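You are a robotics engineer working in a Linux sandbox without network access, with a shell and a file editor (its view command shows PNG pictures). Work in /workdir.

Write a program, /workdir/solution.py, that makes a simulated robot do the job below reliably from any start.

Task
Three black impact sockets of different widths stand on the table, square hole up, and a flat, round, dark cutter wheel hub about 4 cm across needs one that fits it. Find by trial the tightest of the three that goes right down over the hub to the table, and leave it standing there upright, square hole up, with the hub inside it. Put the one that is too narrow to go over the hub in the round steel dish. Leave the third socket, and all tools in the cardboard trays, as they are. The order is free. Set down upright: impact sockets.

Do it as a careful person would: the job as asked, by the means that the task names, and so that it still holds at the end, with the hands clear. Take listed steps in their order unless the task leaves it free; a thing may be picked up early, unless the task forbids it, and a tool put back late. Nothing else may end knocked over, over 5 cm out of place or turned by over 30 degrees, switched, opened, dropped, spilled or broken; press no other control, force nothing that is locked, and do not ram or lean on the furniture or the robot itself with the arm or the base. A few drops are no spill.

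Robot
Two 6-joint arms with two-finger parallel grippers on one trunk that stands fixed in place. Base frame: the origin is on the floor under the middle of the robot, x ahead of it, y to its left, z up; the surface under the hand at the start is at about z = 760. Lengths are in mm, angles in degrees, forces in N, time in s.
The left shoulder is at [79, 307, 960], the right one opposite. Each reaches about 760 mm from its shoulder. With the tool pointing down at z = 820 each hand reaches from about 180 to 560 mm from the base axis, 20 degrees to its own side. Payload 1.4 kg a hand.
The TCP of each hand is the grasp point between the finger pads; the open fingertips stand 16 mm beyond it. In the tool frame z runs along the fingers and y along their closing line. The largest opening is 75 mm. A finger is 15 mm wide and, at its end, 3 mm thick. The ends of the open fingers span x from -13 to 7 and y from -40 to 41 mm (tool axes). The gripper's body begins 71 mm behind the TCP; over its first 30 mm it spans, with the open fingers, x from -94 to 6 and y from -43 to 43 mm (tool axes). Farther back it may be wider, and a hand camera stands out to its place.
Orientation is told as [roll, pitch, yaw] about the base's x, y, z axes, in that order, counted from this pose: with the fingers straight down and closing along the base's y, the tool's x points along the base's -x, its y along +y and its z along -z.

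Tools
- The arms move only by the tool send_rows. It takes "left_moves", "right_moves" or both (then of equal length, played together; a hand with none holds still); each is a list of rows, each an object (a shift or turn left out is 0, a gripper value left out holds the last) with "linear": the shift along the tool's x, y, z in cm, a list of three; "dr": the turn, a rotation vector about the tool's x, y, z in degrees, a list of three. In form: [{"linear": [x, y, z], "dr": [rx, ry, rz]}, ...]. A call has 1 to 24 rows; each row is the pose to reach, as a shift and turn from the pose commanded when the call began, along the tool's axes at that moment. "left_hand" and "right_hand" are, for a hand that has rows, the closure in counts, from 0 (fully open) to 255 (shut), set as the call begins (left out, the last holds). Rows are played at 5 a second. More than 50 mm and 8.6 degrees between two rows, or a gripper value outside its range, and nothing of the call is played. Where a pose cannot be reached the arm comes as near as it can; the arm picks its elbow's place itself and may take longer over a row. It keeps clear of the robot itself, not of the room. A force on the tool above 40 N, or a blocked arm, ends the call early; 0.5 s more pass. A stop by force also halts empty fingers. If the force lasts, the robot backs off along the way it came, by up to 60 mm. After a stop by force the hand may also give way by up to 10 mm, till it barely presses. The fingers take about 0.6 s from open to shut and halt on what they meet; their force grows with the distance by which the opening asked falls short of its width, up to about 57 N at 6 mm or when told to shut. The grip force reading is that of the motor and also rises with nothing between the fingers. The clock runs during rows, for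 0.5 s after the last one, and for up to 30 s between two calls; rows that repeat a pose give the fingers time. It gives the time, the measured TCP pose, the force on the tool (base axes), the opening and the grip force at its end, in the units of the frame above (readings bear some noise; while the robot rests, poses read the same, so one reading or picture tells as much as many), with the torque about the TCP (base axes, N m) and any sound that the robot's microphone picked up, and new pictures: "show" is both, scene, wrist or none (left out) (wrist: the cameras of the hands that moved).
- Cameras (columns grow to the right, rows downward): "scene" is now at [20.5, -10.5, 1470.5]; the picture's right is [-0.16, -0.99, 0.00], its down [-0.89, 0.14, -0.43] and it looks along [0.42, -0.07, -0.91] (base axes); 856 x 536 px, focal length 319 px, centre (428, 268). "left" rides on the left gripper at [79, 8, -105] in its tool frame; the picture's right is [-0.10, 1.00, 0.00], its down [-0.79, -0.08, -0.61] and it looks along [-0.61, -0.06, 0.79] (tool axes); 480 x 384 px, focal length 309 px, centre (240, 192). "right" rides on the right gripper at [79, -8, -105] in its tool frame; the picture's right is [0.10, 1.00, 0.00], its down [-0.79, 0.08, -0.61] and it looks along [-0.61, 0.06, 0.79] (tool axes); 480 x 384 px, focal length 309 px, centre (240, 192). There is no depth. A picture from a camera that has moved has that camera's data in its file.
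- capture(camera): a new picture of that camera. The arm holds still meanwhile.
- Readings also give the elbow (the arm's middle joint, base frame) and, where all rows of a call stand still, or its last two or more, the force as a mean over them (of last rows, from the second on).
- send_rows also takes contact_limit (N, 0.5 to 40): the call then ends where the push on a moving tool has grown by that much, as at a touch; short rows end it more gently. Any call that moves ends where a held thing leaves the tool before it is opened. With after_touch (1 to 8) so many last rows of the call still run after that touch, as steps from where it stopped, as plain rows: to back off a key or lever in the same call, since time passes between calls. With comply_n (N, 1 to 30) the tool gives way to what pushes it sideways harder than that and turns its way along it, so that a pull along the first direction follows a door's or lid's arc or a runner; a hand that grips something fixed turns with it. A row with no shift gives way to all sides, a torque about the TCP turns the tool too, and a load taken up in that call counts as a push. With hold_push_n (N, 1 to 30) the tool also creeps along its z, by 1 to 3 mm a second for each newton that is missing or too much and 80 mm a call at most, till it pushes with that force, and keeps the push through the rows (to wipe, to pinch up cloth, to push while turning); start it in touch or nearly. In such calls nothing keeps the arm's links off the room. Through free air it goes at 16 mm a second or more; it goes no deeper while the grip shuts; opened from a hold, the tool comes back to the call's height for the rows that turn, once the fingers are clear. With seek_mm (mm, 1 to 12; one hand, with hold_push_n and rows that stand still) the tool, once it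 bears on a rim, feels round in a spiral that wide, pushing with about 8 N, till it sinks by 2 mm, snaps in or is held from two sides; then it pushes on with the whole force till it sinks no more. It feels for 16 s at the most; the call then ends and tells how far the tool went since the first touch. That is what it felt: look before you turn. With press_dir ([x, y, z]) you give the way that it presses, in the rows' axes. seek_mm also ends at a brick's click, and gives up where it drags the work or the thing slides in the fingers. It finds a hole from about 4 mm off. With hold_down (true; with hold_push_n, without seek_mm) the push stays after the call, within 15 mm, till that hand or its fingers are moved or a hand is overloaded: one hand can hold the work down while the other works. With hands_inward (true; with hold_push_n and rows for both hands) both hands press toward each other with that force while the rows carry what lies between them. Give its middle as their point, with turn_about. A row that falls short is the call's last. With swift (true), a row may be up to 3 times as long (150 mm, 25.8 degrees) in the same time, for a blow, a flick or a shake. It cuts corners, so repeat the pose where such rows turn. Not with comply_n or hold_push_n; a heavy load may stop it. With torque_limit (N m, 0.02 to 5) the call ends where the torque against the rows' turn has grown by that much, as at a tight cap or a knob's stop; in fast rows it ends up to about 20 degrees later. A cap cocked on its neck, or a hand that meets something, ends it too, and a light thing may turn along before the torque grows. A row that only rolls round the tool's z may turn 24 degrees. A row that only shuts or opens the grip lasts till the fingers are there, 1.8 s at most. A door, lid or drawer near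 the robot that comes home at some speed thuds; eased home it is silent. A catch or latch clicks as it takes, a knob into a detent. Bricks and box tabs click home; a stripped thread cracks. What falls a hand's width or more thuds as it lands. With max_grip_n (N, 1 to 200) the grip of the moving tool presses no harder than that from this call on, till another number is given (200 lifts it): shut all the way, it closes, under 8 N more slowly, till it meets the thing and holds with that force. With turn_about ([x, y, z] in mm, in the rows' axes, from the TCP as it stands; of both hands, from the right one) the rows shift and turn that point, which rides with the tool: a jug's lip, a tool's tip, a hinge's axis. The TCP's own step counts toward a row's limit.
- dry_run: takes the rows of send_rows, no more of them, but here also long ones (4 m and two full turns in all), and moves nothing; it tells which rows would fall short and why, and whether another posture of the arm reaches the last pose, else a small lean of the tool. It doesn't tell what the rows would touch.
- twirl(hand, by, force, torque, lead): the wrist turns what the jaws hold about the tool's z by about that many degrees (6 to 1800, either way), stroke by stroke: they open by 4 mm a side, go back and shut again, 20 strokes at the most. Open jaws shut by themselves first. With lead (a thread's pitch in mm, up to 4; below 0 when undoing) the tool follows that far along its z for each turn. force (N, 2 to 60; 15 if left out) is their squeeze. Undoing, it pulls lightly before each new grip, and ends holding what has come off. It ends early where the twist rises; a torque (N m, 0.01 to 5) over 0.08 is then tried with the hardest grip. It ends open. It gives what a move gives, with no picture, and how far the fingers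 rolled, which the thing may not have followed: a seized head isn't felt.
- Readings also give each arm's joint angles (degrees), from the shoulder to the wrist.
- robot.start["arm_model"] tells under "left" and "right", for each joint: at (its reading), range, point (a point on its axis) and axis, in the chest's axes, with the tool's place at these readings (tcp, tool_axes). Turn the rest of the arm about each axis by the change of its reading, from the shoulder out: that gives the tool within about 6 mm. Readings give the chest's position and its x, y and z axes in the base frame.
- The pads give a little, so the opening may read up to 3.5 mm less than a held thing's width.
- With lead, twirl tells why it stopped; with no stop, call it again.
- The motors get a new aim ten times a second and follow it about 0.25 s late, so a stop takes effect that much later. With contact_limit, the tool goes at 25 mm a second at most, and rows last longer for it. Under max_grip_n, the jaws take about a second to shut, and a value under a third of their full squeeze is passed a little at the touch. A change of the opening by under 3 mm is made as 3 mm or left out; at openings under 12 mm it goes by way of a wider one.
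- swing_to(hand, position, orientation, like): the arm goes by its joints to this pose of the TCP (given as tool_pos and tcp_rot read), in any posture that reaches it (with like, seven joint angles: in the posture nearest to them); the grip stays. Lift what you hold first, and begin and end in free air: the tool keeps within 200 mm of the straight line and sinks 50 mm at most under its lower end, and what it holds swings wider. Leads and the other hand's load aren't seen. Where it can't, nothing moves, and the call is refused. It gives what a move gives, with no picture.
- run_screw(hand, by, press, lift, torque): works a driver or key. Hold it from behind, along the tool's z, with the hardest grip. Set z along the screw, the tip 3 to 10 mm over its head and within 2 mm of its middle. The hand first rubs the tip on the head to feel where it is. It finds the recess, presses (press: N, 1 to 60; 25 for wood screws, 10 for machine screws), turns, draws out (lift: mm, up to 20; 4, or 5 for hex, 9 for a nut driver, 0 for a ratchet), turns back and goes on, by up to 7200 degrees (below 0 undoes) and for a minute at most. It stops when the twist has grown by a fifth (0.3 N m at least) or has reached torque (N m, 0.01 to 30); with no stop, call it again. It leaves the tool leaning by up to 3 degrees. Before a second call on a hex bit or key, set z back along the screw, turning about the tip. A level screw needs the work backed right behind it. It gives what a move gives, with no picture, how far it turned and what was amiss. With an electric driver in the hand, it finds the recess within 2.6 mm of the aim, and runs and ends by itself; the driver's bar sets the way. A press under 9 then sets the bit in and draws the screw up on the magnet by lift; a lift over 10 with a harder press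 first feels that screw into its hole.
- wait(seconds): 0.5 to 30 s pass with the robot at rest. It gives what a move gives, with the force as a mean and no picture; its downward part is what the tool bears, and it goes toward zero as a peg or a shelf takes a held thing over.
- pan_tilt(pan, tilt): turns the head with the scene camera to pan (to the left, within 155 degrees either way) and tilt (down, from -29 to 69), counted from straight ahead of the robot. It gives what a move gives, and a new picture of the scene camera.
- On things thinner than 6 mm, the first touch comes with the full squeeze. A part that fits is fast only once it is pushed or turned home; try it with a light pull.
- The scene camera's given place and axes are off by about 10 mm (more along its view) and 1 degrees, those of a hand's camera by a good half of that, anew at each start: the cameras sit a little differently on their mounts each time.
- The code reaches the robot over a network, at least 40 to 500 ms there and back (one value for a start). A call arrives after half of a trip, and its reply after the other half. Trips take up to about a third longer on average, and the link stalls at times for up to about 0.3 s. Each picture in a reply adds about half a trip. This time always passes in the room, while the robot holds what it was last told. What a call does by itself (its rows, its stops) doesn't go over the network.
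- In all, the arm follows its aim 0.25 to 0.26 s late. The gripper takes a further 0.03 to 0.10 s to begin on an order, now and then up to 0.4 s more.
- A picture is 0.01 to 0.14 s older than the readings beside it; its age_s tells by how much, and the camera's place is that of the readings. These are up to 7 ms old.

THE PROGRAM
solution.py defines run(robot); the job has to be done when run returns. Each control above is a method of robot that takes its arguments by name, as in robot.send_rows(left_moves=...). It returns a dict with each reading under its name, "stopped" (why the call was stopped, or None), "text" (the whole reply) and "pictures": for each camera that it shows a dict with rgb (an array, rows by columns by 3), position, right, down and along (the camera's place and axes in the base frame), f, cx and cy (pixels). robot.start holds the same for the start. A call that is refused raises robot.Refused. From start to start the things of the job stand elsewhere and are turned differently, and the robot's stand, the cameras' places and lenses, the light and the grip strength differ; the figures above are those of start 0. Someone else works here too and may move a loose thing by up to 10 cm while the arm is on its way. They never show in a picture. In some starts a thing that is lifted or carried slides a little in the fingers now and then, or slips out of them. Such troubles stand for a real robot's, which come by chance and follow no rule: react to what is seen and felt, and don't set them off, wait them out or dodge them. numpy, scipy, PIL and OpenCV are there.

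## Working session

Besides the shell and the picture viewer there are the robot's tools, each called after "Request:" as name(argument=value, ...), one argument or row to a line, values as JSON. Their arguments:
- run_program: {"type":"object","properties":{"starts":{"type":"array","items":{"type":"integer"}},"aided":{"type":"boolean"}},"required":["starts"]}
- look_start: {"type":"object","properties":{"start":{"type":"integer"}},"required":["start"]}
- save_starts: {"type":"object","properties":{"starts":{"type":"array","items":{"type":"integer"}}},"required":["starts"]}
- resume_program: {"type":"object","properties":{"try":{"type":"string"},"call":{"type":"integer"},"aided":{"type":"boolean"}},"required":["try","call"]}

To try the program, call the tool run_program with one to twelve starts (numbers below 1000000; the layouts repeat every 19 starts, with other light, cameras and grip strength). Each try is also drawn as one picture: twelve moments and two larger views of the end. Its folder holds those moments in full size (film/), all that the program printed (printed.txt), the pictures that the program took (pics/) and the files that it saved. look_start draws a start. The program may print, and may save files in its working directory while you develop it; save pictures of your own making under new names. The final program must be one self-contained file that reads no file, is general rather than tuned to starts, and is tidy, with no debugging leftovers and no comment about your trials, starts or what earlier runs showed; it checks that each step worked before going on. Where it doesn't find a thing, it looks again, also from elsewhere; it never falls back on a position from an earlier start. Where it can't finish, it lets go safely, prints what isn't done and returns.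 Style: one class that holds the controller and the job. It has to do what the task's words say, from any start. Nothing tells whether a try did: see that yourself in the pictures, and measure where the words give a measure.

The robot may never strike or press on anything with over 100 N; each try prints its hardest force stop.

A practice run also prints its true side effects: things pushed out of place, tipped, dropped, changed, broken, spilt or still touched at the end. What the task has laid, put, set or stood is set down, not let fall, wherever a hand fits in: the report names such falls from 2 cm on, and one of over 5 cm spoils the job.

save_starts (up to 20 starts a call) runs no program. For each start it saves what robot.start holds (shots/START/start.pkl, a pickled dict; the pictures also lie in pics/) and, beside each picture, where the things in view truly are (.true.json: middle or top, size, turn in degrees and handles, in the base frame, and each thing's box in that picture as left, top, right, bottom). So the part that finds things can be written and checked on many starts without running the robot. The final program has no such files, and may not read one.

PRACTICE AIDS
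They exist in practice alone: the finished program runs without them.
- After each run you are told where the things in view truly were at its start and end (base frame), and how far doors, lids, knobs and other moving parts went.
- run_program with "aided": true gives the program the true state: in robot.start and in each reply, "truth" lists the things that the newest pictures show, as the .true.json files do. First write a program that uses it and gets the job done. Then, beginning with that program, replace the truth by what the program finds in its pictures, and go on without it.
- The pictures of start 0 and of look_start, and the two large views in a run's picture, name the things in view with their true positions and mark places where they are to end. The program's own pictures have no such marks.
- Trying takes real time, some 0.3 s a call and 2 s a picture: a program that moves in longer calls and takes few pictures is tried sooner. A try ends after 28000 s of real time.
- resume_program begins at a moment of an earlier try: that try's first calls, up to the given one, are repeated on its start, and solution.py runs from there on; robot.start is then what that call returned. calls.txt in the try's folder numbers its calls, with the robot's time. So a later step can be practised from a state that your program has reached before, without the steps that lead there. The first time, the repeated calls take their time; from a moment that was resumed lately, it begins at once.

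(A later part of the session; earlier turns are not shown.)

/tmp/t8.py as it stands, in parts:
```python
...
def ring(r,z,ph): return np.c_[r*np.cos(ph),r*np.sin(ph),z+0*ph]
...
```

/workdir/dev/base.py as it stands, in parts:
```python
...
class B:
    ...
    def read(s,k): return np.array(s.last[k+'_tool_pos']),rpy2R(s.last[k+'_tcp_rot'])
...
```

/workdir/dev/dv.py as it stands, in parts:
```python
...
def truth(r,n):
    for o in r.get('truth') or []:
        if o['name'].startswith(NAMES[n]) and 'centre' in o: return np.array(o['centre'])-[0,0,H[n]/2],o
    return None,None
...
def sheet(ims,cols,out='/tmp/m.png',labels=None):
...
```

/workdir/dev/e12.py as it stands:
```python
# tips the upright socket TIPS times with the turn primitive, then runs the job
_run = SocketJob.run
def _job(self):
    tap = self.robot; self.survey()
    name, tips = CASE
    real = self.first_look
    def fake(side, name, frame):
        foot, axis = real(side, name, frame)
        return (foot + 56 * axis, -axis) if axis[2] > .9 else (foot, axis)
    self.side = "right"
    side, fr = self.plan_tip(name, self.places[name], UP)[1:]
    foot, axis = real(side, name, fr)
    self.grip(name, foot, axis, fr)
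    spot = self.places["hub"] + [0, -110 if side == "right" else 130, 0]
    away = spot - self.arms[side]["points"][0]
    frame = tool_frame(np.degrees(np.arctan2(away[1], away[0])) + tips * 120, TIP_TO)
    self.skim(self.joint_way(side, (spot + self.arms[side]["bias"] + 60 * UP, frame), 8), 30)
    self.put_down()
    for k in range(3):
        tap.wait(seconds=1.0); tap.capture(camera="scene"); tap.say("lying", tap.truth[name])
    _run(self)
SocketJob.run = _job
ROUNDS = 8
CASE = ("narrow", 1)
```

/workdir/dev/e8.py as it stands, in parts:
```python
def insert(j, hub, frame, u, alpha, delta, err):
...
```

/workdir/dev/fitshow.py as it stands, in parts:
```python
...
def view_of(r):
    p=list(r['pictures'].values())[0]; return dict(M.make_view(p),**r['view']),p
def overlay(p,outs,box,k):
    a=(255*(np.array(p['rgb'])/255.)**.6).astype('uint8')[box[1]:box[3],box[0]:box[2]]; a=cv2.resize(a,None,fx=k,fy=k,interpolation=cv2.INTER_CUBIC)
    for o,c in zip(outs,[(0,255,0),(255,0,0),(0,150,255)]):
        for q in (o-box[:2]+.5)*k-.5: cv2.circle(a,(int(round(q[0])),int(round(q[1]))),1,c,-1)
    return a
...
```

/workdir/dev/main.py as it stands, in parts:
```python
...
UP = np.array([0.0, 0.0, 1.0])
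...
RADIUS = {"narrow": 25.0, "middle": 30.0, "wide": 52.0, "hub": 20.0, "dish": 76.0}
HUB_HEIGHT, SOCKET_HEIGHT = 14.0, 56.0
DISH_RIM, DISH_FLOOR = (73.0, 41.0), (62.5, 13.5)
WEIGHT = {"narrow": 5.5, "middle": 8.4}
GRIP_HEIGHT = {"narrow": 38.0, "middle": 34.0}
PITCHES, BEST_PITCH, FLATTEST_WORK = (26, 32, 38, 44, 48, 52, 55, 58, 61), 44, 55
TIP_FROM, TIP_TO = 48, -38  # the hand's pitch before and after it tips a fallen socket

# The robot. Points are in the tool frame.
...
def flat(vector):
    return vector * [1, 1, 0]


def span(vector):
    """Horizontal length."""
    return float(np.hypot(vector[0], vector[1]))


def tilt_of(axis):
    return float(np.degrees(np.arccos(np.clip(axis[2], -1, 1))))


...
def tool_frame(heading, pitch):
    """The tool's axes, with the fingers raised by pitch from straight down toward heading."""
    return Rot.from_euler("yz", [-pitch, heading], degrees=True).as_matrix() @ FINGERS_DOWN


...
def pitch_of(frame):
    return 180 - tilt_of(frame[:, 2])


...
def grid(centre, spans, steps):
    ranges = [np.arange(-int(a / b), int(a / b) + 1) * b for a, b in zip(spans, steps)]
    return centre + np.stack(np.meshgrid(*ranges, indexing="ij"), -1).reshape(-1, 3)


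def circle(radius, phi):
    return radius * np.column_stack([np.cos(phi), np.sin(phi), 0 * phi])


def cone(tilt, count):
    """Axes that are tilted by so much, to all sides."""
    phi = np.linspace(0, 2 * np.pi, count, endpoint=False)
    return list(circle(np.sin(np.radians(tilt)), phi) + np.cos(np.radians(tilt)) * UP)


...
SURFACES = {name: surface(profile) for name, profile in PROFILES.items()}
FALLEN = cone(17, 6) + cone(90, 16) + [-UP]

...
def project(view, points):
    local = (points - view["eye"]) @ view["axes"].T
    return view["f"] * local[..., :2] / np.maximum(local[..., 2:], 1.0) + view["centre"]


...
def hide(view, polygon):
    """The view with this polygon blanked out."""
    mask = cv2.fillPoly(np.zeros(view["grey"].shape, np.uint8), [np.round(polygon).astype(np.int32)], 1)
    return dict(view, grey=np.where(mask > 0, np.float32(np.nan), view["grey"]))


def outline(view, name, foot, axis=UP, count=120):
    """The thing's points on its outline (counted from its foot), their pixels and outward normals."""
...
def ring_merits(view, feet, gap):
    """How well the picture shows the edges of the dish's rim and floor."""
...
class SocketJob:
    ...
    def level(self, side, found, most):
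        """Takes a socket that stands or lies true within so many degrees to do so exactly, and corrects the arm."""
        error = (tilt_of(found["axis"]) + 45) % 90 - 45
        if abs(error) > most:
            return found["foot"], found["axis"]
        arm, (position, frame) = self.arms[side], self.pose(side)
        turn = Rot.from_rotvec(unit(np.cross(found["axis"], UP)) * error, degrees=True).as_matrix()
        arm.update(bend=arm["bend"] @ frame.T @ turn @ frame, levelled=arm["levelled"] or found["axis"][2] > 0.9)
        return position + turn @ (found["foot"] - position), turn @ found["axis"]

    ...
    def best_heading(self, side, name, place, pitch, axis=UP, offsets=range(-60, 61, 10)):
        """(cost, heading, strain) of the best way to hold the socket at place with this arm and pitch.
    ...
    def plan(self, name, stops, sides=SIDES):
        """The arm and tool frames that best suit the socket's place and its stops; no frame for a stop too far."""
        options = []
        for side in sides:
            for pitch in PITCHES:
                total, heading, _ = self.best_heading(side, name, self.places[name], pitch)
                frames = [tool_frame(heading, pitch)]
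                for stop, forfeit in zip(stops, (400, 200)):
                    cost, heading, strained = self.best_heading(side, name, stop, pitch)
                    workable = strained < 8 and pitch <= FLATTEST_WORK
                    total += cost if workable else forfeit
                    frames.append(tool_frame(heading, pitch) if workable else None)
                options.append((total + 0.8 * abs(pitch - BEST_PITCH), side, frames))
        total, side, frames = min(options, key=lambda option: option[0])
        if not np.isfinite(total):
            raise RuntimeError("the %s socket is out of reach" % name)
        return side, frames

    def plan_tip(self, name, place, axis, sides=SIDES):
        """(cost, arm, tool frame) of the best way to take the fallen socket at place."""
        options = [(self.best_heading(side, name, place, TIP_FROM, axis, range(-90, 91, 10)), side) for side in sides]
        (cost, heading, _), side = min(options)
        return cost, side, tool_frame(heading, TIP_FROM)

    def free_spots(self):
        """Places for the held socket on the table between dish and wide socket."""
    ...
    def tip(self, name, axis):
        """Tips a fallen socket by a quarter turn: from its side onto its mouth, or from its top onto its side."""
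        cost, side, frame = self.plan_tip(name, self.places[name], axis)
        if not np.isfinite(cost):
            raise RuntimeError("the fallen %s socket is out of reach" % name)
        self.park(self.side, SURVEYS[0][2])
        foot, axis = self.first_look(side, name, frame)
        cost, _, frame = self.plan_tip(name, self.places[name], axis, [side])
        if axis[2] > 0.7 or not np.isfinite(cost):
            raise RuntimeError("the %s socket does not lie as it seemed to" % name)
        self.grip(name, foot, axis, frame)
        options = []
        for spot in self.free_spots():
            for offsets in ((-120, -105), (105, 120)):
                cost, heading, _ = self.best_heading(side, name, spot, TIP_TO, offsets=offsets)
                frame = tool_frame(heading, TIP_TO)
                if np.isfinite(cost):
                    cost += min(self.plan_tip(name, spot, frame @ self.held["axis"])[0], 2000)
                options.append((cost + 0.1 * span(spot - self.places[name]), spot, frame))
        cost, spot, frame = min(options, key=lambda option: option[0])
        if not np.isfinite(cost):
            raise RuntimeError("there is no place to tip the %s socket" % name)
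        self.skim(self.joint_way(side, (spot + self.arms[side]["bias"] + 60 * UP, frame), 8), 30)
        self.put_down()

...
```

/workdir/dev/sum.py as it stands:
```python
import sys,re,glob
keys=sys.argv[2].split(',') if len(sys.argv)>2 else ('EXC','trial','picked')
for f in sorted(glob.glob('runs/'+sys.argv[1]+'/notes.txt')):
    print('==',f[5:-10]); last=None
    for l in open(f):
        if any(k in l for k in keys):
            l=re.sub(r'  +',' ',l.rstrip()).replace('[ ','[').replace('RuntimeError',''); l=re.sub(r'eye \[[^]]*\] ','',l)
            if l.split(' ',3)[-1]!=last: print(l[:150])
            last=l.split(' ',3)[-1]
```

Request:
run_program(
  starts=[48],
  aided=true,
)

```text
start 48: the program ran to its end; ended at 330 s after 344 calls; force stops 0; side effects: none; picture: runs/025_start48/film.png
truly, at the start (base frame, mm): large impact socket middle [540.0, 70.0, 788.0], turned -90.0 degrees; cutter wheel hub middle [500.0, -50.0, 767.0], turned -90.0 degrees; loose impact socket middle [560.0, -150.0, 788.0], turned -90.0 degrees; dish top [510.0, -300.0, 774.0], turned -90.0 degrees; giant impact socket middle [500.0, 220.0, 802.0], turned -90.0 degrees; steel parts dish middle [510.0, -300.0, 781.0], turned -90.0 degrees; coin middle [630.0, -240.0, 761.0], turned -90.0 degrees
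truly, at the end (base frame, mm): large impact socket middle [501.0, -50.0, 788.0], turned -99.0 degrees; loose impact socket middle [513.0, -296.0, 802.0], turned 125.0 degrees; dish top [510.0, -300.0, 774.0], turned -90.0 degrees; giant impact socket middle [500.0, 220.0, 802.0], turned -90.0 degrees; steel parts dish middle [510.0, -300.0, 781.0], turned -90.0 degrees; steel flat bar middle [450.0, -620.0, 764.0], turned -90.0 degrees; vice jaw middle [375.0, -810.0, 830.0], slid to 0.0 (shut 0.0, open 80.0); vice screw bar middle [301.0, -810.0, 806.0], turned to 0.0 degrees (shut 0.0, open 200.0); coin middle [630.0, -240.0, 761.0], turned -90.0 degrees
truly, parts that move: vice jaw slides from 0 (shut) to 80 (open) mm: 0 at the start, 0 to 0 on the way, 0 at the end; vice screw bar turns from 0 (shut) to 200 (open) degrees: 0 at the start, 0 to 0 on the way, 0 at the end; pliers handle turns from 0 (shut) to 32 (open) degrees: 1.2 at the start, 0.8 to 1.2 on the way, 0.8 at the end; cash box key turns from 0 (shut) to 90 (open) degrees: 0 at the start, 0 to 0 on the way, 0 at the end
Done: the narrowest socket stands in the dish, the next one over the hub.
```

```bash
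cd /workdir; python dev/sum.py '025*' 'first,gripped,put down,lying,survey,EXC,locate' | head -40 | cut -c1-170
```

```text
== 025_start48
 11 10.3 survey {'dish': [7.0, 13.0, 0.0], 'wide': [19.0, 20.0, 0.0], 'middle': [14.0, 16.0, 0.0], 'narrow': [10.0, 13.0, 0.0], 'hub': [11.0, 14.0, 0.
 18 17.9 locate narrow d [0.6 -13.6 6.7] ax [-2.8 0.4 57.2] sup 1.00 m 0.93 n 87 true [560.0 -150.0 760.0]
 18 17.9 first right narrow axis [0.0 -0.0 100.0] bias [-4.9 -12.8 1.1] true [560.0 -150.0 760.0] 0
 22 21.3 locate narrow d [-1.6 1.0 3.4] ax [0.2 -0.8 57.3] sup 0.99 m 0.88 n 88 true [560.0 -150.0 760.0]
 25 23.8 locate narrow d [-1.6 2.6 0.7] ax [0.1 -0.1 57.3] sup 0.98 m 0.81 n 87 true [560.0 -150.0 760.0]
 28 26.2 locate narrow d [-0.7 4.1 0.4] ax [-0.7 -0.3 57.3] sup 0.87 m 0.69 n 78 true [560.0 -150.0 760.0]
 31 28.6 locate narrow d [-0.6 0.7 0.4] ax [-0.6 -0.3 57.3] sup 0.78 m 0.58 n 70 true [560.0 -150.0 760.0]
 36 33.9 gripped right head 18 axis [-74.2 -3.3 -67.0] w 45.6 q3 108
 61 57.0 put down [451.1 -119.3 824.5] [40.6 39.7 97.5 40.7 118.5 -101.2]
 63 58.6 lying (array([490.0, -162.0, 757.0]), 94)
 89 82.4 survey {'dish': [7.0, 13.0, 0.0], 'wide': [19.0, 20.0, 0.0], 'middle': [14.0, 16.0, 0.0], 'narrow': [9.0, 14.0, 3.0], 'hub': [10.0, 14.0, 0.0
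 96 96.0 locate narrow d [5.1 -9.5 -0.4] ax [-40.3 40.5 -4.6] sup 0.78 m 0.71 n 94 true [490.0 -162.0 757.0]
 96 96.0 locate narrow d [2.9 -13.8 -5.3] ax [44.0 -36.0 7.3] sup 0.62 m 0.40 n 75 true [490.0 -162.0 757.0]
 96 96.0 first right narrow axis [-70.5 70.9 0.0] bias [-9.4 -9.9 -3.2] true [490.0 -162.0 757.0] 94
113 114.9 locate narrow d [-12.3 -26.9 7.9] ax [-1.3 22.0 52.9] sup 0.77 m 0.58 n 64 true [490.0 -162.0 757.0]
113 114.9 locate narrow d [-4.1 -27.3 0.2] ax [-0.6 21.7 53.0] sup 0.77 m 0.57 n 63 true [490.0 -162.0 757.0]
113 114.9 locate narrow d [-8.1 -20.1 0.4] ax [-1.1 22.2 52.8] sup 0.78 m 0.59 n 64 true [490.0 -162.0 757.0]
113 114.9 locate narrow d [-16.1 -20.1 0.7] ax [-2.3 22.8 52.5] sup 0.77 m 0.60 n 63 true [490.0 -162.0 757.0]
113 114.9 locate narrow d [-19.9 -27.5 0.5] ax [-2.4 22.7 52.6] sup 0.77 m 0.61 n 63 true [490.0 -162.0 757.0]
113 114.9 locate narrow d [-17.1 -32.5 2.1] ax [-3.2 22.2 52.7] sup 0.79 m 0.55 n 64 true [490.0 -162.0 757.0]
113 114.9 locate narrow d [-8.5 -33.9 0.4] ax [-0.4 21.3 53.2] sup 0.77 m 0.55 n 65 true [490.0 -162.0 757.0]
113 114.9 locate narrow d [35.8 -82.8 -61.0] ax [-10.5 53.8 16.6] sup 0.72 m 0.50 n 86 true [490.0 -162.0 757.0]
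113 114.9 locate narrow d [18.5 -72.1 -53.2] ax [-16.3 52.9 14.8] sup 0.73 m 0.53 n 88 true [490.0 -162.0 757.0]
113 114.9 locate narrow d [-10.6 -18.0 5.9] ax [-42.3 38.4 -3.6] sup 0.91 m 0.80 n 109 true [490.0 -162.0 757.0]
113 114.9 locate narrow d [-16.5 -27.2 5.8] ax [-42.4 38.4 -3.7] sup 0.91 m 0.80 n 109 true [490.0 -162.0 757.0]
113 114.9 locate narrow d [25.5 -76.5 -39.9] ax [14.8 -53.4 -14.7] sup 0.72 m 0.52 n 87 true [490.0 -162.0 757.0]
113 114.9 locate narrow d [-6.9 -25.0 -2.2] ax [41.2 -38.6 9.6] sup 0.67 m 0.51 n 80 true [490.0 -162.0 757.0]
113 114.9 locate narrow d [-3.4 -17.1 0.1] ax [45.4 -34.6 5.7] sup 0.69 m 0.53 n 83 true [490.0 -162.0 757.0]
113 114.9 first left narrow axis [-74.1 67.1 -0.0] bias [-15.9 -15.1 -4.0] true [490.0 -162.0 757.0] 94
117 121.2 locate narrow d [3.1 -2.1 2.6] ax [-42.3 38.6 -0.4] sup 0.89 m 0.78 n 107 true [490.0 -162.0 757.0]
120 123.8 locate narrow d [3.0 0.8 2.3] ax [-42.0 39.0 1.3] sup 0.88 m 0.70 n 106 true [490.0 -162.0 757.0]
123 126.3 locate narrow d [1.7 0.9 3.1] ax [-42.6 38.3 -1.3] sup 0.82 m 0.66 n 98 true [490.0 -162.0 757.0]
126 128.7 locate narrow d [0.6 -0.5 0.2] ax [-42.4 38.5 -1.1] sup 0.96 m 0.84 n 115 true [490.0 -162.0 757.0]
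129 133.1 gripped left head -46 axis [68.2 -0.0 -73.1] w 48.9 q3 74
154 156.8 put down [492.9 -82.7 837.1] [29.4 73.6 31.2 67.7 59.3 109.4]
173 174.2 survey {'dish': [7.0, 13.0, 0.0], 'wide': [19.0, 20.0, 0.0], 'middle': [13.0, 16.0, 0.0], 'narrow': [9.0, 14.0, 0.0], 'hub': [10.0, 14.0, 0.
180 183.2 locate narrow d [-1.2 -0.7 -0.1] ax [3.7 -1.8 57.2] sup 1.00 m 0.93 n 89 true [480.0 -118.0 760.0]
180 183.2 first right narrow axis [0.0 -0.0 100.0] bias [-3.4 -14.1 2.7] true [480.0 -118.0 760.0] 0
184 186.9 locate narrow d [-2.0 1.7 1.2] ax [0.2 -0.2 57.3] sup 0.89 m 0.80 n 79 true [480.0 -118.0 760.0]
```

View /workdir/runs/025_start48/film.png

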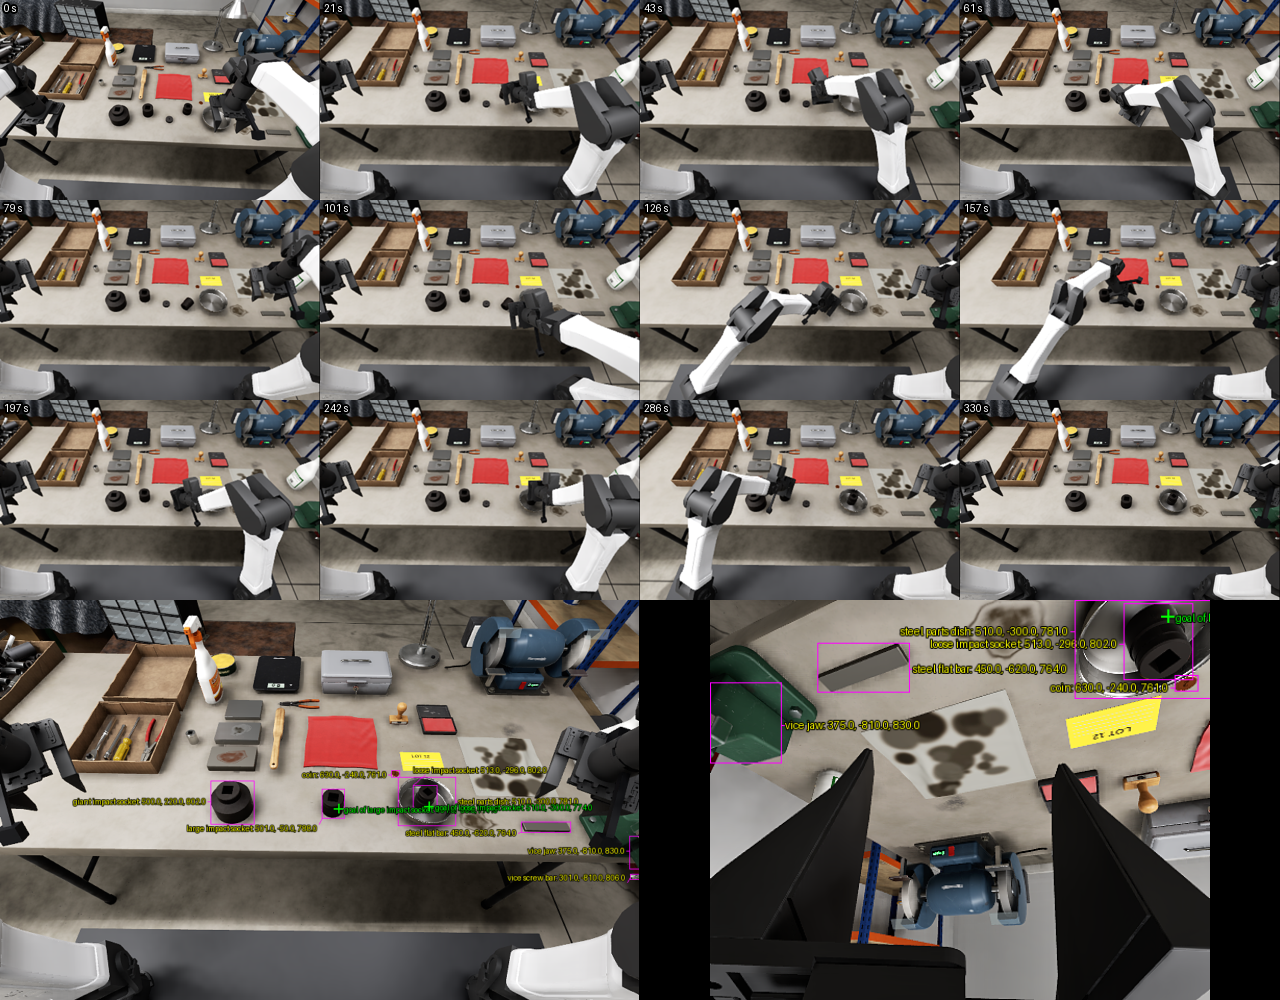

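```bash
cd /workdir; python - <<'EOF'
s=open('dev/main.py').read()
def rep(a,b):
    global s
    assert s.count(a)==1,(s.count(a),a)
    s=s.replace(a,b)
rep('''        error = (tilt_of(found["axis"]) + 45) % 90 - 45
''','''        error = min(tilt_of(found["axis"]) - np.array([0, LYING_TILT, 180]), key=abs)
''')
rep('''FALLEN = cone(17, 6) + cone(90, 16) + [-UP]''','''FALLEN = cone(17, 6) + cone(LYING_TILT, 16) + [-UP]''')
rep('''HUB_HEIGHT, SOCKET_HEIGHT = 14.0, 56.0
''','''HUB_HEIGHT, SOCKET_HEIGHT = 14.0, 56.0
LYING_TILT = 93.0
''')
rep('''TIP_FROM, TIP_TO = 48, -38  # the hand's pitch before and after it tips a fallen socket
''','')
rep('''        options = [(self.best_heading(side, name, place, TIP_FROM, axis, range(-90, 91, 10)), side) for side in sides]
        (cost, heading, _), side = min(options)
        return cost, side, tool_frame(heading, TIP_FROM)
''','''        pitch = 45 if span(axis) > 0.7 else 53
        (cost, heading, _), side = min((self.best_heading(side, name, place, pitch, axis, range(-90, 91, 10)), side)
                                       for side in sides)
        return cost, side, tool_frame(heading, pitch)
''')
rep('''        options = []
        for spot in self.free_spots():
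''','''        pitch, options = pitch_of(frame) - 88, []
        for spot in self.free_spots():
''')
rep('''self.best_heading(side, name, spot, TIP_TO, offsets=offsets)
                frame = tool_frame(heading, TIP_TO)''','''self.best_heading(side, name, spot, pitch, offsets=offsets)
                frame = tool_frame(heading, pitch)''')
open('dev/main.py','w').write(s)
EOF
sed -i 's/TIP_TO/-36/' dev/e12.py; cat dev/main.py dev/wrap.py > solution.py; python -c "import solution"
```

```text
(no output)
```

Request:
run_program(
  starts=[14,46,49],
  aided=true,
)

```text
start 14: the program ran to its end; ended at 479 s after 434 calls; force stops 0; side effects: none; picture: runs/026_start14/film.png
truly, at the start (base frame, mm): large impact socket middle [540.0, 120.0, 788.0], turned -90.0 degrees; cutter wheel hub middle [500.0, 0.0, 767.0], turned -90.0 degrees; loose impact socket middle [560.0, -100.0, 788.0], turned -90.0 degrees; dish top [510.0, -250.0, 774.0], turned -90.0 degrees; giant impact socket middle [500.0, 270.0, 802.0], turned -90.0 degrees; steel parts dish middle [510.0, -250.0, 781.0], turned -90.0 degrees; coin middle [630.0, -190.0, 761.0], turned -90.0 degrees; lot ticket middle [680.0, -280.0, 760.0], turned -90.0 degrees; steel flat bar middle [450.0, -570.0, 764.0], turned -90.0 degrees
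truly, at the end (base frame, mm): large impact socket middle [504.0, -1.0, 788.0], turned -104.0 degrees; loose impact socket middle [510.0, -245.0, 802.0], turned -20.0 degrees; dish top [510.0, -250.0, 774.0], turned -90.0 degrees; giant impact socket middle [500.0, 270.0, 802.0], turned -90.0 degrees; steel flat bar middle [450.0, -570.0, 764.0], turned -90.0 degrees; steel parts dish middle [510.0, -250.0, 781.0], turned -90.0 degrees; vice jaw middle [375.0, -760.0, 830.0], slid to 0.0 (shut 0.0, open 80.0); vice screw bar middle [301.0, -760.0, 806.0], turned to 0.0 degrees (shut 0.0, open 200.0); oily rag middle [669.0, -533.0, 761.0], its own corners [[551.0, -413.0, 761.0], [550.0, -651.0, 761.0], [783.0, -656.0, 761.0], [790.0, -416.0, 761.0]], 100% lying open
truly, parts that move: vice jaw slides from 0 (shut) to 80 (open) mm: 0 at the start, 0 to 0 on the way, 0 at the end; vice screw bar turns from 0 (shut) to 200 (open) degrees: 0 at the start, 0 to 0 on the way, 0 at the end; pliers handle turns from 0 (shut) to 32 (open) degrees: 1.2 at the start, 0.8 to 1.2 on the way, 0.8 at the end; cash box key turns from 0 (shut) to 90 (open) degrees: 0 at the start, 0 to 0 on the way, 0 at the end
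Starting over: the socket left the fingers
Starting over: the dish is not where it was
Starting over: the socket left the fingers
Starting over: the dish is not where it was
Done: the narrowest socket stands in the dish, the next one over the hub.

start 46: the program ran to its end; ended at 432 s after 410 calls; force stops 0; side effects: none; picture: runs/026_start46/film.png
truly, at the start (base frame, mm): large impact socket middle [690.0, 70.0, 788.0], turned -90.0 degrees; cutter wheel hub middle [650.0, -50.0, 767.0], turned -90.0 degrees; loose impact socket middle [710.0, -150.0, 788.0], turned -90.0 degrees; dish top [660.0, -300.0, 774.0], turned -90.0 degrees; giant impact socket middle [650.0, 220.0, 802.0], turned -90.0 degrees; steel parts dish middle [660.0, -300.0, 781.0], turned -90.0 degrees
truly, at the end (base frame, mm): large impact socket middle [690.0, 70.0, 788.0], turned -90.0 degrees; cutter wheel hub middle [650.0, -50.0, 767.0], turned -90.0 degrees; loose impact socket middle [732.0, -54.0, 788.0], turned -91.0 degrees; dish top [660.0, -300.0, 774.0], turned -90.0 degrees; giant impact socket middle [650.0, 220.0, 802.0], turned -90.0 degrees; steel flat bar middle [600.0, -620.0, 764.0], turned -90.0 degrees; steel parts dish middle [660.0, -300.0, 781.0], turned -90.0 degrees; vice screw bar middle [451.0, -810.0, 806.0], turned to 0.0 degrees (shut 0.0, open 200.0)
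truly, parts that move: vice screw bar turns from 0 (shut) to 200 (open) degrees: 0 at the start, 0 to 0 on the way, 0 at the end; vice jaw slides from 0 (shut) to 80 (open) mm: 0 at the start, 0 to 0 on the way, 0 at the end; pliers handle turns from 0 (shut) to 32 (open) degrees: 1.2 at the start, 1.2 to 1.2 on the way, 1.2 at the end; cash box key turns from 0 (shut) to 90 (open) degrees: 0 at the start, 0 to 0 on the way, 0 at the end
Starting over: the narrow socket is not where it was
Starting over: the narrow socket is not where it was
Starting over: the narrow socket is not where it was
Starting over: the narrow socket is not where it was
Starting over: the narrow socket is not where it was
Starting over: the narrow socket is not where it was
Starting over: the narrow socket is not where it was
Starting over: the narrow socket is not where it was
Starting over: the narrow socket is out of reach
Starting over: the narrow socket is out of reach
Starting over: the narrow socket is out of reach
Starting over: the narrow socket is out of reach
Starting over: the narrow socket is out of reach
Starting over: the narrow socket is out of reach
Starting over: the narrow socket is out of reach
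Starting over: the narrow socket is out of reach
Starting over: the narrow socket is out of reach
Starting over: the narrow socket is out of reach
Not done: the socket that is too narrow does not stand in the dish.
Not done: no socket stands over the hub.

start 49: the program ran to its end; ended at 155 s after 189 calls; force stops 0; side effects: none; picture: runs/026_start49/film.png
truly, at the start (base frame, mm): large impact socket middle [540.0, 70.0, 788.0], turned -90.0 degrees; cutter wheel hub middle [500.0, -50.0, 767.0], turned -90.0 degrees; loose impact socket middle [560.0, -150.0, 788.0], turned -90.0 degrees; dish top [510.0, -300.0, 774.0], turned -90.0 degrees; giant impact socket middle [500.0, 220.0, 802.0], turned -90.0 degrees; steel parts dish middle [510.0, -300.0, 781.0], turned -90.0 degrees; coin middle [630.0, -240.0, 761.0], turned -90.0 degrees; lot ticket middle [680.0, -330.0, 760.0], turned -90.0 degrees
truly, at the end (base frame, mm): large impact socket middle [509.0, -42.0, 788.0], turned -104.0 degrees; loose impact socket middle [514.0, -298.0, 802.0], turned -96.0 degrees; dish top [510.0, -300.0, 774.0], turned -90.0 degrees; giant impact socket middle [500.0, 220.0, 802.0], turned -90.0 degrees; steel flat bar middle [450.0, -620.0, 764.0], turned -90.0 degrees; steel parts dish middle [510.0, -300.0, 781.0], turned -90.0 degrees; vice jaw middle [375.0, -810.0, 830.0], slid to 0.0 (shut 0.0, open 80.0); vice screw bar middle [301.0, -810.0, 806.0], turned to 0.0 degrees (shut 0.0, open 200.0)
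truly, parts that move: vice jaw slides from 0 (shut) to 80 (open) mm: 0 at the start, 0 to 0 on the way, 0 at the end; vice screw bar turns from 0 (shut) to 200 (open) degrees: 0 at the start, 0 to 0 on the way, 0 at the end; pliers handle turns from 0 (shut) to 32 (open) degrees: 1.2 at the start, 0.8 to 1.2 on the way, 0.8 at the end
Done: the narrowest socket stands in the dish, the next one over the hub.
```

```bash
cd /workdir; python dev/sum.py '026_start14' 'first,gripped,put down,EXC,stood,trial' | cut -c1-150;  python dev/sum.py '026_start46' 'first,gripped,plan,EXC,locate,survey' | cut -c1-150 | head -44
```

```text
== 026_start14
 19 22.8 first right narrow axis [0.0 0.0 100.0] bias [-15.5 -0.2 15.4] true [560.0 -100.0 760.0] 0
 37 43.1 gripped right head 13 axis [-70.6 -0.2 -70.9] w 47.9 q3 103
 46 53.9 EXC /try_on_hub/find_hub/carry/skim/move/swing ('the socket left the fingers')
 65 77.2 first right narrow axis [-0.0 0.0 100.0] bias [-21.7 3.9 17.7] true [527.0 -60.0 760.0] 0
 83 97.3 gripped right head 8 axis [-72.4 -0.8 -69.0] w 44.2 q3 104
117 129.8 trial False [5.3 4.1 13.9] true [504.0 1.0 776.0] 4 hub [501.0 1.0 760.0]
131 143.8 EXC /put_in_dish ('the dish is not where it was')
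161 175.8 stood True aim [481.5 -80.4 782.2] true {'middle': ([540.0, 120.0, 760.0], 0), 'narrow': ([487.0, -95.0, 760.0], 0)}
178 196.3 first right narrow axis [-0.0 0.0 100.0] bias [-17.9 -0.5 18.8] true [487.0 -95.0 760.0] 0
196 216.0 gripped right head 27 axis [-72.7 -0.4 -68.7] w 44.2 q3 122
199 221.3 EXC /put_in_dish/carry/lift/move/swing ('the socket left the fingers')
218 244.1 first right narrow axis [0.0 -0.0 100.0] bias [-21.6 1.7 17.2] true [492.0 -93.0 760.0] 0
236 264.2 gripped right head 7 axis [-70.5 -0.9 -70.9] w 47.9 q3 118
249 276.6 EXC /put_in_dish ('the dish is not where it was')
279 308.9 stood True aim [523.8 -54.5 782.0] true {'middle': ([540.0, 120.0, 760.0], 0), 'narrow': ([533.0, -62.0, 760.0], 0)}
297 330.5 first right narrow axis [0.0 -0.0 100.0] bias [-18.1 -0.0 19.6] true [533.0 -62.0 760.0] 0
315 350.3 gripped right head 28 axis [-70.3 -1.5 -71.1] w 47.9 q3 106
349 386.9 stood True aim [503.8 -241.1 796.5] true {'middle': ([540.0, 120.0, 760.0], 0), 'narrow': ([510.0, -245.0, 774.0], 0)}
366 407.1 first left middle axis [0.0 0.0 100.0] bias [-12.0 -16.3 -6.9] true [540.0 120.0 760.0] 0
385 428.1 gripped left head -18 axis [-69.8 0.6 -71.7] w 57.7 q3 102
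414 455.9 trial True [1.1 -1.6 3.3] true [502.0 0.0 762.0] 1 hub [503.0 -1.0 760.0]
424 467.8 stood True aim [508.2 -2.2 758.4] true {'middle': ([504.0, -1.0, 760.0], 0), 'narrow': ([510.0, -245.0, 774.0], 0)}
== 026_start46
 11 10.0 survey {'dish': [4.0, 3.0, 0.0], 'wide': [9.0, 2.0, 0.0], 'middle': [4.0, 1.0, 0.0], 'narrow': [4.0, 1.0, 0.0], 'hub': [5.0, 1.0, 0.0]}
 11 10.0 plan right pitch 52 [13, 23, 0]
 19 19.0 locate narrow d [-4.3 -4.6 -21.4] ax [1.1 4.3 57.1] sup 1.00 m 0.91 n 88 true [710.0 -150.0 760.0]
 19 19.0 first right narrow axis [-0.0 -0.0 100.0] bias [-1.7 5.6 -16.8] true [710.0 -150.0 760.0] 0
 19 19.0 plan right pitch 55 [13, 23, 0]
 23 22.6 locate narrow none true [732.0 -54.0 760.0]
 23 22.6 EXC /pick/grip ('the narrow socket is not where it was')
 34 32.2 survey {'dish': [4.0, 3.0, 0.0], 'wide': [9.0, 2.0, 0.0], 'middle': [4.0, 1.0, 0.0], 'narrow': [4.0, 1.0, 0.0], 'hub': [5.0, 1.0, 0.0]}
 34 32.2 plan right pitch 61 [30, None, None]
 43 43.0 locate narrow d [-2.5 1.0 1.2] ax [2.0 0.1 57.3] sup 0.99 m 0.93 n 86 true [732.0 -54.0 760.0]
 43 43.0 first right narrow axis [0.0 0.0 100.0] bias [0.4 6.8 -11.8] true [732.0 -54.0 760.0] 0
 43 43.0 plan right pitch 61 [20, None, None]
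 48 47.7 locate narrow d [5.8 -6.0 -2.5] ax [-2.7 0.9 57.2] sup 0.77 m 0.60 n 75 true [732.0 -54.0 760.0]
 51 50.0 locate narrow d [2.4 -1.1 1.8] ax [1.7 0.7 57.3] sup 0.85 m 0.74 n 77 true [732.0 -54.0 760.0]
 61 60.6 locate narrow d [20.0 5.1 0.4] ax [1.1 0.1 57.3] sup 0.89 m 0.62 n 81 true [732.0 -54.0 760.0]
 61 60.6 EXC /pick/grip ('the narrow socket is not where it was')
 82 78.3 survey {'dish': [4.0, 3.0, 0.0], 'wide': [9.0, 2.0, 0.0], 'middle': [4.0, 1.0, 0.0], 'narrow': [4.0, 1.0, 0.0], 'hub': [5.0, 1.0, 0.0]}
 82 78.3 plan right pitch 61 [30, None, None]
 93 91.8 locate narrow d [-5.8 7.0 2.7] ax [1.1 -1.5 57.3] sup 1.00 m 0.91 n 87 true [732.0 -54.0 760.0]
 93 91.8 first right narrow axis [0.0 -0.0 100.0] bias [2.2 5.8 -11.4] true [732.0 -54.0 760.0] 0
 93 91.8 plan right pitch 61 [20, None, None]
100 98.1 locate narrow d [2.3 -6.3 -4.9] ax [1.4 2.1 57.2] sup 0.78 m 0.58 n 73 true [732.0 -54.0 760.0]
104 101.6 locate narrow d [2.9 -2.7 1.7] ax [-1.3 -0.6 57.3] sup 0.93 m 0.77 n 85 true [732.0 -54.0 760.0]
113 111.3 locate narrow d [18.1 7.0 0.1] ax [-0.1 -0.2 57.3] sup 0.88 m 0.63 n 80 true [732.0 -54.0 760.0]
113 111.3 EXC /pick/grip ('the narrow socket is not where it was')
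134 128.9 survey {'dish': [4.0, 3.0, 0.0], 'wide': [9.0, 2.0, 0.0], 'middle': [4.0, 1.0, 0.0], 'narrow': [4.0, 1.0, 0.0], 'hub': [3.0, 1.0, 0.0]}
134 128.9 plan right pitch 61 [20, None, None]
146 143.7 locate narrow d [-1.9 6.3 5.6] ax [0.1 -0.4 57.3] sup 0.99 m 0.91 n 87 true [732.0 -54.0 760.0]
146 143.7 first right narrow axis [-0.0 0.0 100.0] bias [6.5 5.3 -7.7] true [732.0 -54.0 760.0] 0
146 143.7 plan right pitch 61 [20, None, None]
154 150.8 locate narrow d [-2.4 -4.3 -10.1] ax [2.2 1.7 57.2] sup 0.78 m 0.64 n 69 true [732.0 -54.0 760.0]
159 155.4 locate narrow d [2.9 -0.3 3.6] ax [-2.4 -1.3 57.2] sup 0.89 m 0.75 n 81 true [732.0 -54.0 760.0]
167 164.4 locate narrow none true [732.0 -54.0 760.0]
167 164.4 EXC /pick/grip ('the narrow socket is not where it was')
188 182.0 survey {'dish': [4.0, 3.0, 0.0], 'wide': [9.0, 2.0, 0.0], 'middle': [5.0, 0.0, 0.0], 'narrow': [4.0, 1.0, 0.0], 'hub': [5.0, 1.0, 0.0]}
188 182.0 plan right pitch 61 [20, None, None]
201 197.3 locate narrow d [-0.2 2.0 6.5] ax [-0.2 -0.5 57.3] sup 1.00 m 0.94 n 87 true [732.0 -54.0 760.0]
201 197.3 first right narrow axis [-0.0 -0.0 100.0] bias [7.5 5.1 -8.8] true [732.0 -54.0 760.0] 0
201 197.3 plan right pitch 61 [20, None, None]
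210 205.2 locate narrow d [-2.4 -4.7 -8.2] ax [-0.9 0.2 57.3] sup 0.79 m 0.62 n 70 true [732.0 -54.0 760.0]
213 207.5 locate narrow d [2.9 -1.6 3.2] ax [1.1 0.3 57.3] sup 0.88 m 0.73 n 80 true [732.0 -54.0 760.0]
223 218.1 locate narrow none true [732.0 -54.0 760.0]
223 218.1 EXC /pick/grip ('the narrow socket is not where it was')
```

```bash
cd /workdir; python dev/sum.py '026_start46' 'first,gripped,plan,EXC' | cut -c1-150 | tail -12; python - <<'EOF'
import sys; sys.path.insert(0,'/workdir/dev')
from dv import *; import main as M; from fitshow import *
ims=[];lab=[]
for run,idx in (('026_start14',(131,249)),):
    L=pickle.load(open('runs/%s/log.pkl'%run,'rb'))
    idx=[i for i,(t,r) in enumerate(L) if t.endswith('put_in_dish/look')]
    for i in idx:
        r=L[i][1]; v,p=view_of(r); h=r['held']; pos,fr=r['pose']; mouth=pos+fr@h['foot']; t=truth(r,'narrow')[0]
        dish=mouth-t+np.array([510,-250,760.]); print(i,'narrow',t,'dish in arm frame',dish,'eye',v['eye'])
        v=M.hide(v,M.outline(v,'narrow',mouth,fr@h['axis'])[1])
        feet=M.grid(M.flat(mouth)+[0,0,dish[2]],(100,100,12),(3,3,4)); m=M.ring_merits(v,feet,2.0); b=feet[m.argmax()]; print(b-dish,m.max(),m[np.linalg.norm(feet-dish,axis=1)<10].max())
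        phi=np.linspace(0,6.28,120); ring=lambda f:np.vstack([M.project(v,f+M.circle(rr,phi)+hh*M.UP) for rr,hh in (M.DISH_RIM,M.DISH_FLOOR)])
        ims.append(overlay(p,[ring(dish),ring(b)],np.array([0,0,480,384]),1)); lab.append(str(i))
sheet(ims,3,labels=lab)
EOF
```

```text
256 249.7 first right narrow axis [0.0 -0.0 100.0] bias [5.8 4.6 -8.8] true [732.0 -54.0 760.0] 0
256 249.7 plan right pitch 61 [20, None, None]
277 269.5 EXC /pick/grip ('the narrow socket is not where it was')
298 287.1 plan right pitch 61 [20, None, None]
310 301.4 first right narrow axis [0.0 0.0 100.0] bias [5.7 4.2 -8.7] true [732.0 -54.0 760.0] 0
310 301.4 plan right pitch 61 [20, None, None]
332 322.1 EXC /pick/grip ('the narrow socket is not where it was')
353 339.7 plan right pitch 61 [20, None, None]
365 353.9 first right narrow axis [-0.0 0.0 100.0] bias [5.8 3.9 -8.7] true [732.0 -54.0 760.0] 0
365 353.9 plan right pitch 61 [20, None, None]
381 369.7 EXC /pick/grip ('the narrow socket is not where it was')
399 384.9 EXC /pick/plan ('the narrow socket is out of reach')Traceback (most recent call last):
  File "<stdin>", line 8, in <module>
  File "/workdir/dev/fitshow.py", line 4, in view_of
    p=list(r['pictures'].values())[0]; return dict(M.make_view(p),**r['view']),p
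      ~~~~~~~~~~~~~~~~~~~~~~~~~~~~^^^
IndexError: list index out of range
```

View /tmp/m.png

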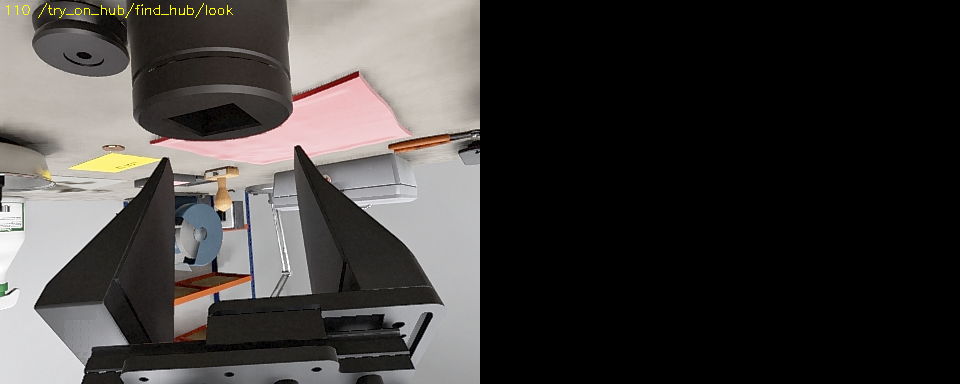

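```bash
cd /workdir; cat > dev/dishview.py <<'EOF'
import sys; sys.path.insert(0,'/workdir/dev')
from dv import *; import main as M; from fitshow import *
ims=[];lab=[]
for run in sorted(glob.glob('runs/'+sys.argv[1])):
    L=pickle.load(open(run+'/log.pkl','rb')); D=truth(L[0][1],'hub')[0]+[10,-250,0]
    for i in [i for i,(t,r) in enumerate(L) if t.endswith('put_in_dish/look') and 'view' in r]:
        r=L[i][1]; v,p=view_of(r); h=r['held']; pos,fr=r['pose']; mouth=pos+fr@h['foot']; t=truth(r,'narrow')[0]
        dish=mouth-t+D
        v=M.hide(v,M.outline(v,'narrow',mouth,fr@h['axis'])[1])
        feet=M.grid(M.flat(mouth)+[0,0,dish[2]],(100,100,4),(3,3,4)); m=M.ring_merits(v,feet,2.0); b=feet[m.argmax()]; print(run[-11:],i,'narrow',t-D,'err',b-dish,'%.2f %.2f'%(m.max(),m[np.linalg.norm(feet-dish,axis=1)<10].max()),'eye %.0f'%(v['eye']-dish)[2])
        phi=np.linspace(0,6.28,120); ring=lambda f:np.vstack([np.clip(M.project(v,f+M.circle(rr,phi)+hh*M.UP),-999,999) for rr,hh in (M.DISH_RIM,M.DISH_FLOOR)])
        ims.append(overlay(p,[ring(dish),ring(b)],np.array([0,0,480,260]),1)); lab.append(run[-7:]+' '+str(i))
sheet(ims[:9],3,labels=lab)
EOF
python dev/dishview.py '02[56]*'
```

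```text
025_start48 241 narrow [-6.  4. 51.] err [0. 1. 0.] 0.45 0.45 eye 107
026_start14 131 narrow [-11.  18.  48.] err [-2. -9.  4.] 0.42 0.39 eye 103
026_start14 249 narrow [-8. 13. 47.] err [-11. -11.   4.] 0.46 0.33 eye 102
026_start14 329 narrow [-12.  18.  49.] err [-6. -3. -4.] 0.52 0.52 eye 104
026_start49 82 narrow [ 1.  2. 52.] err [1. 2. 0.] 0.45 0.45 eye 109
```

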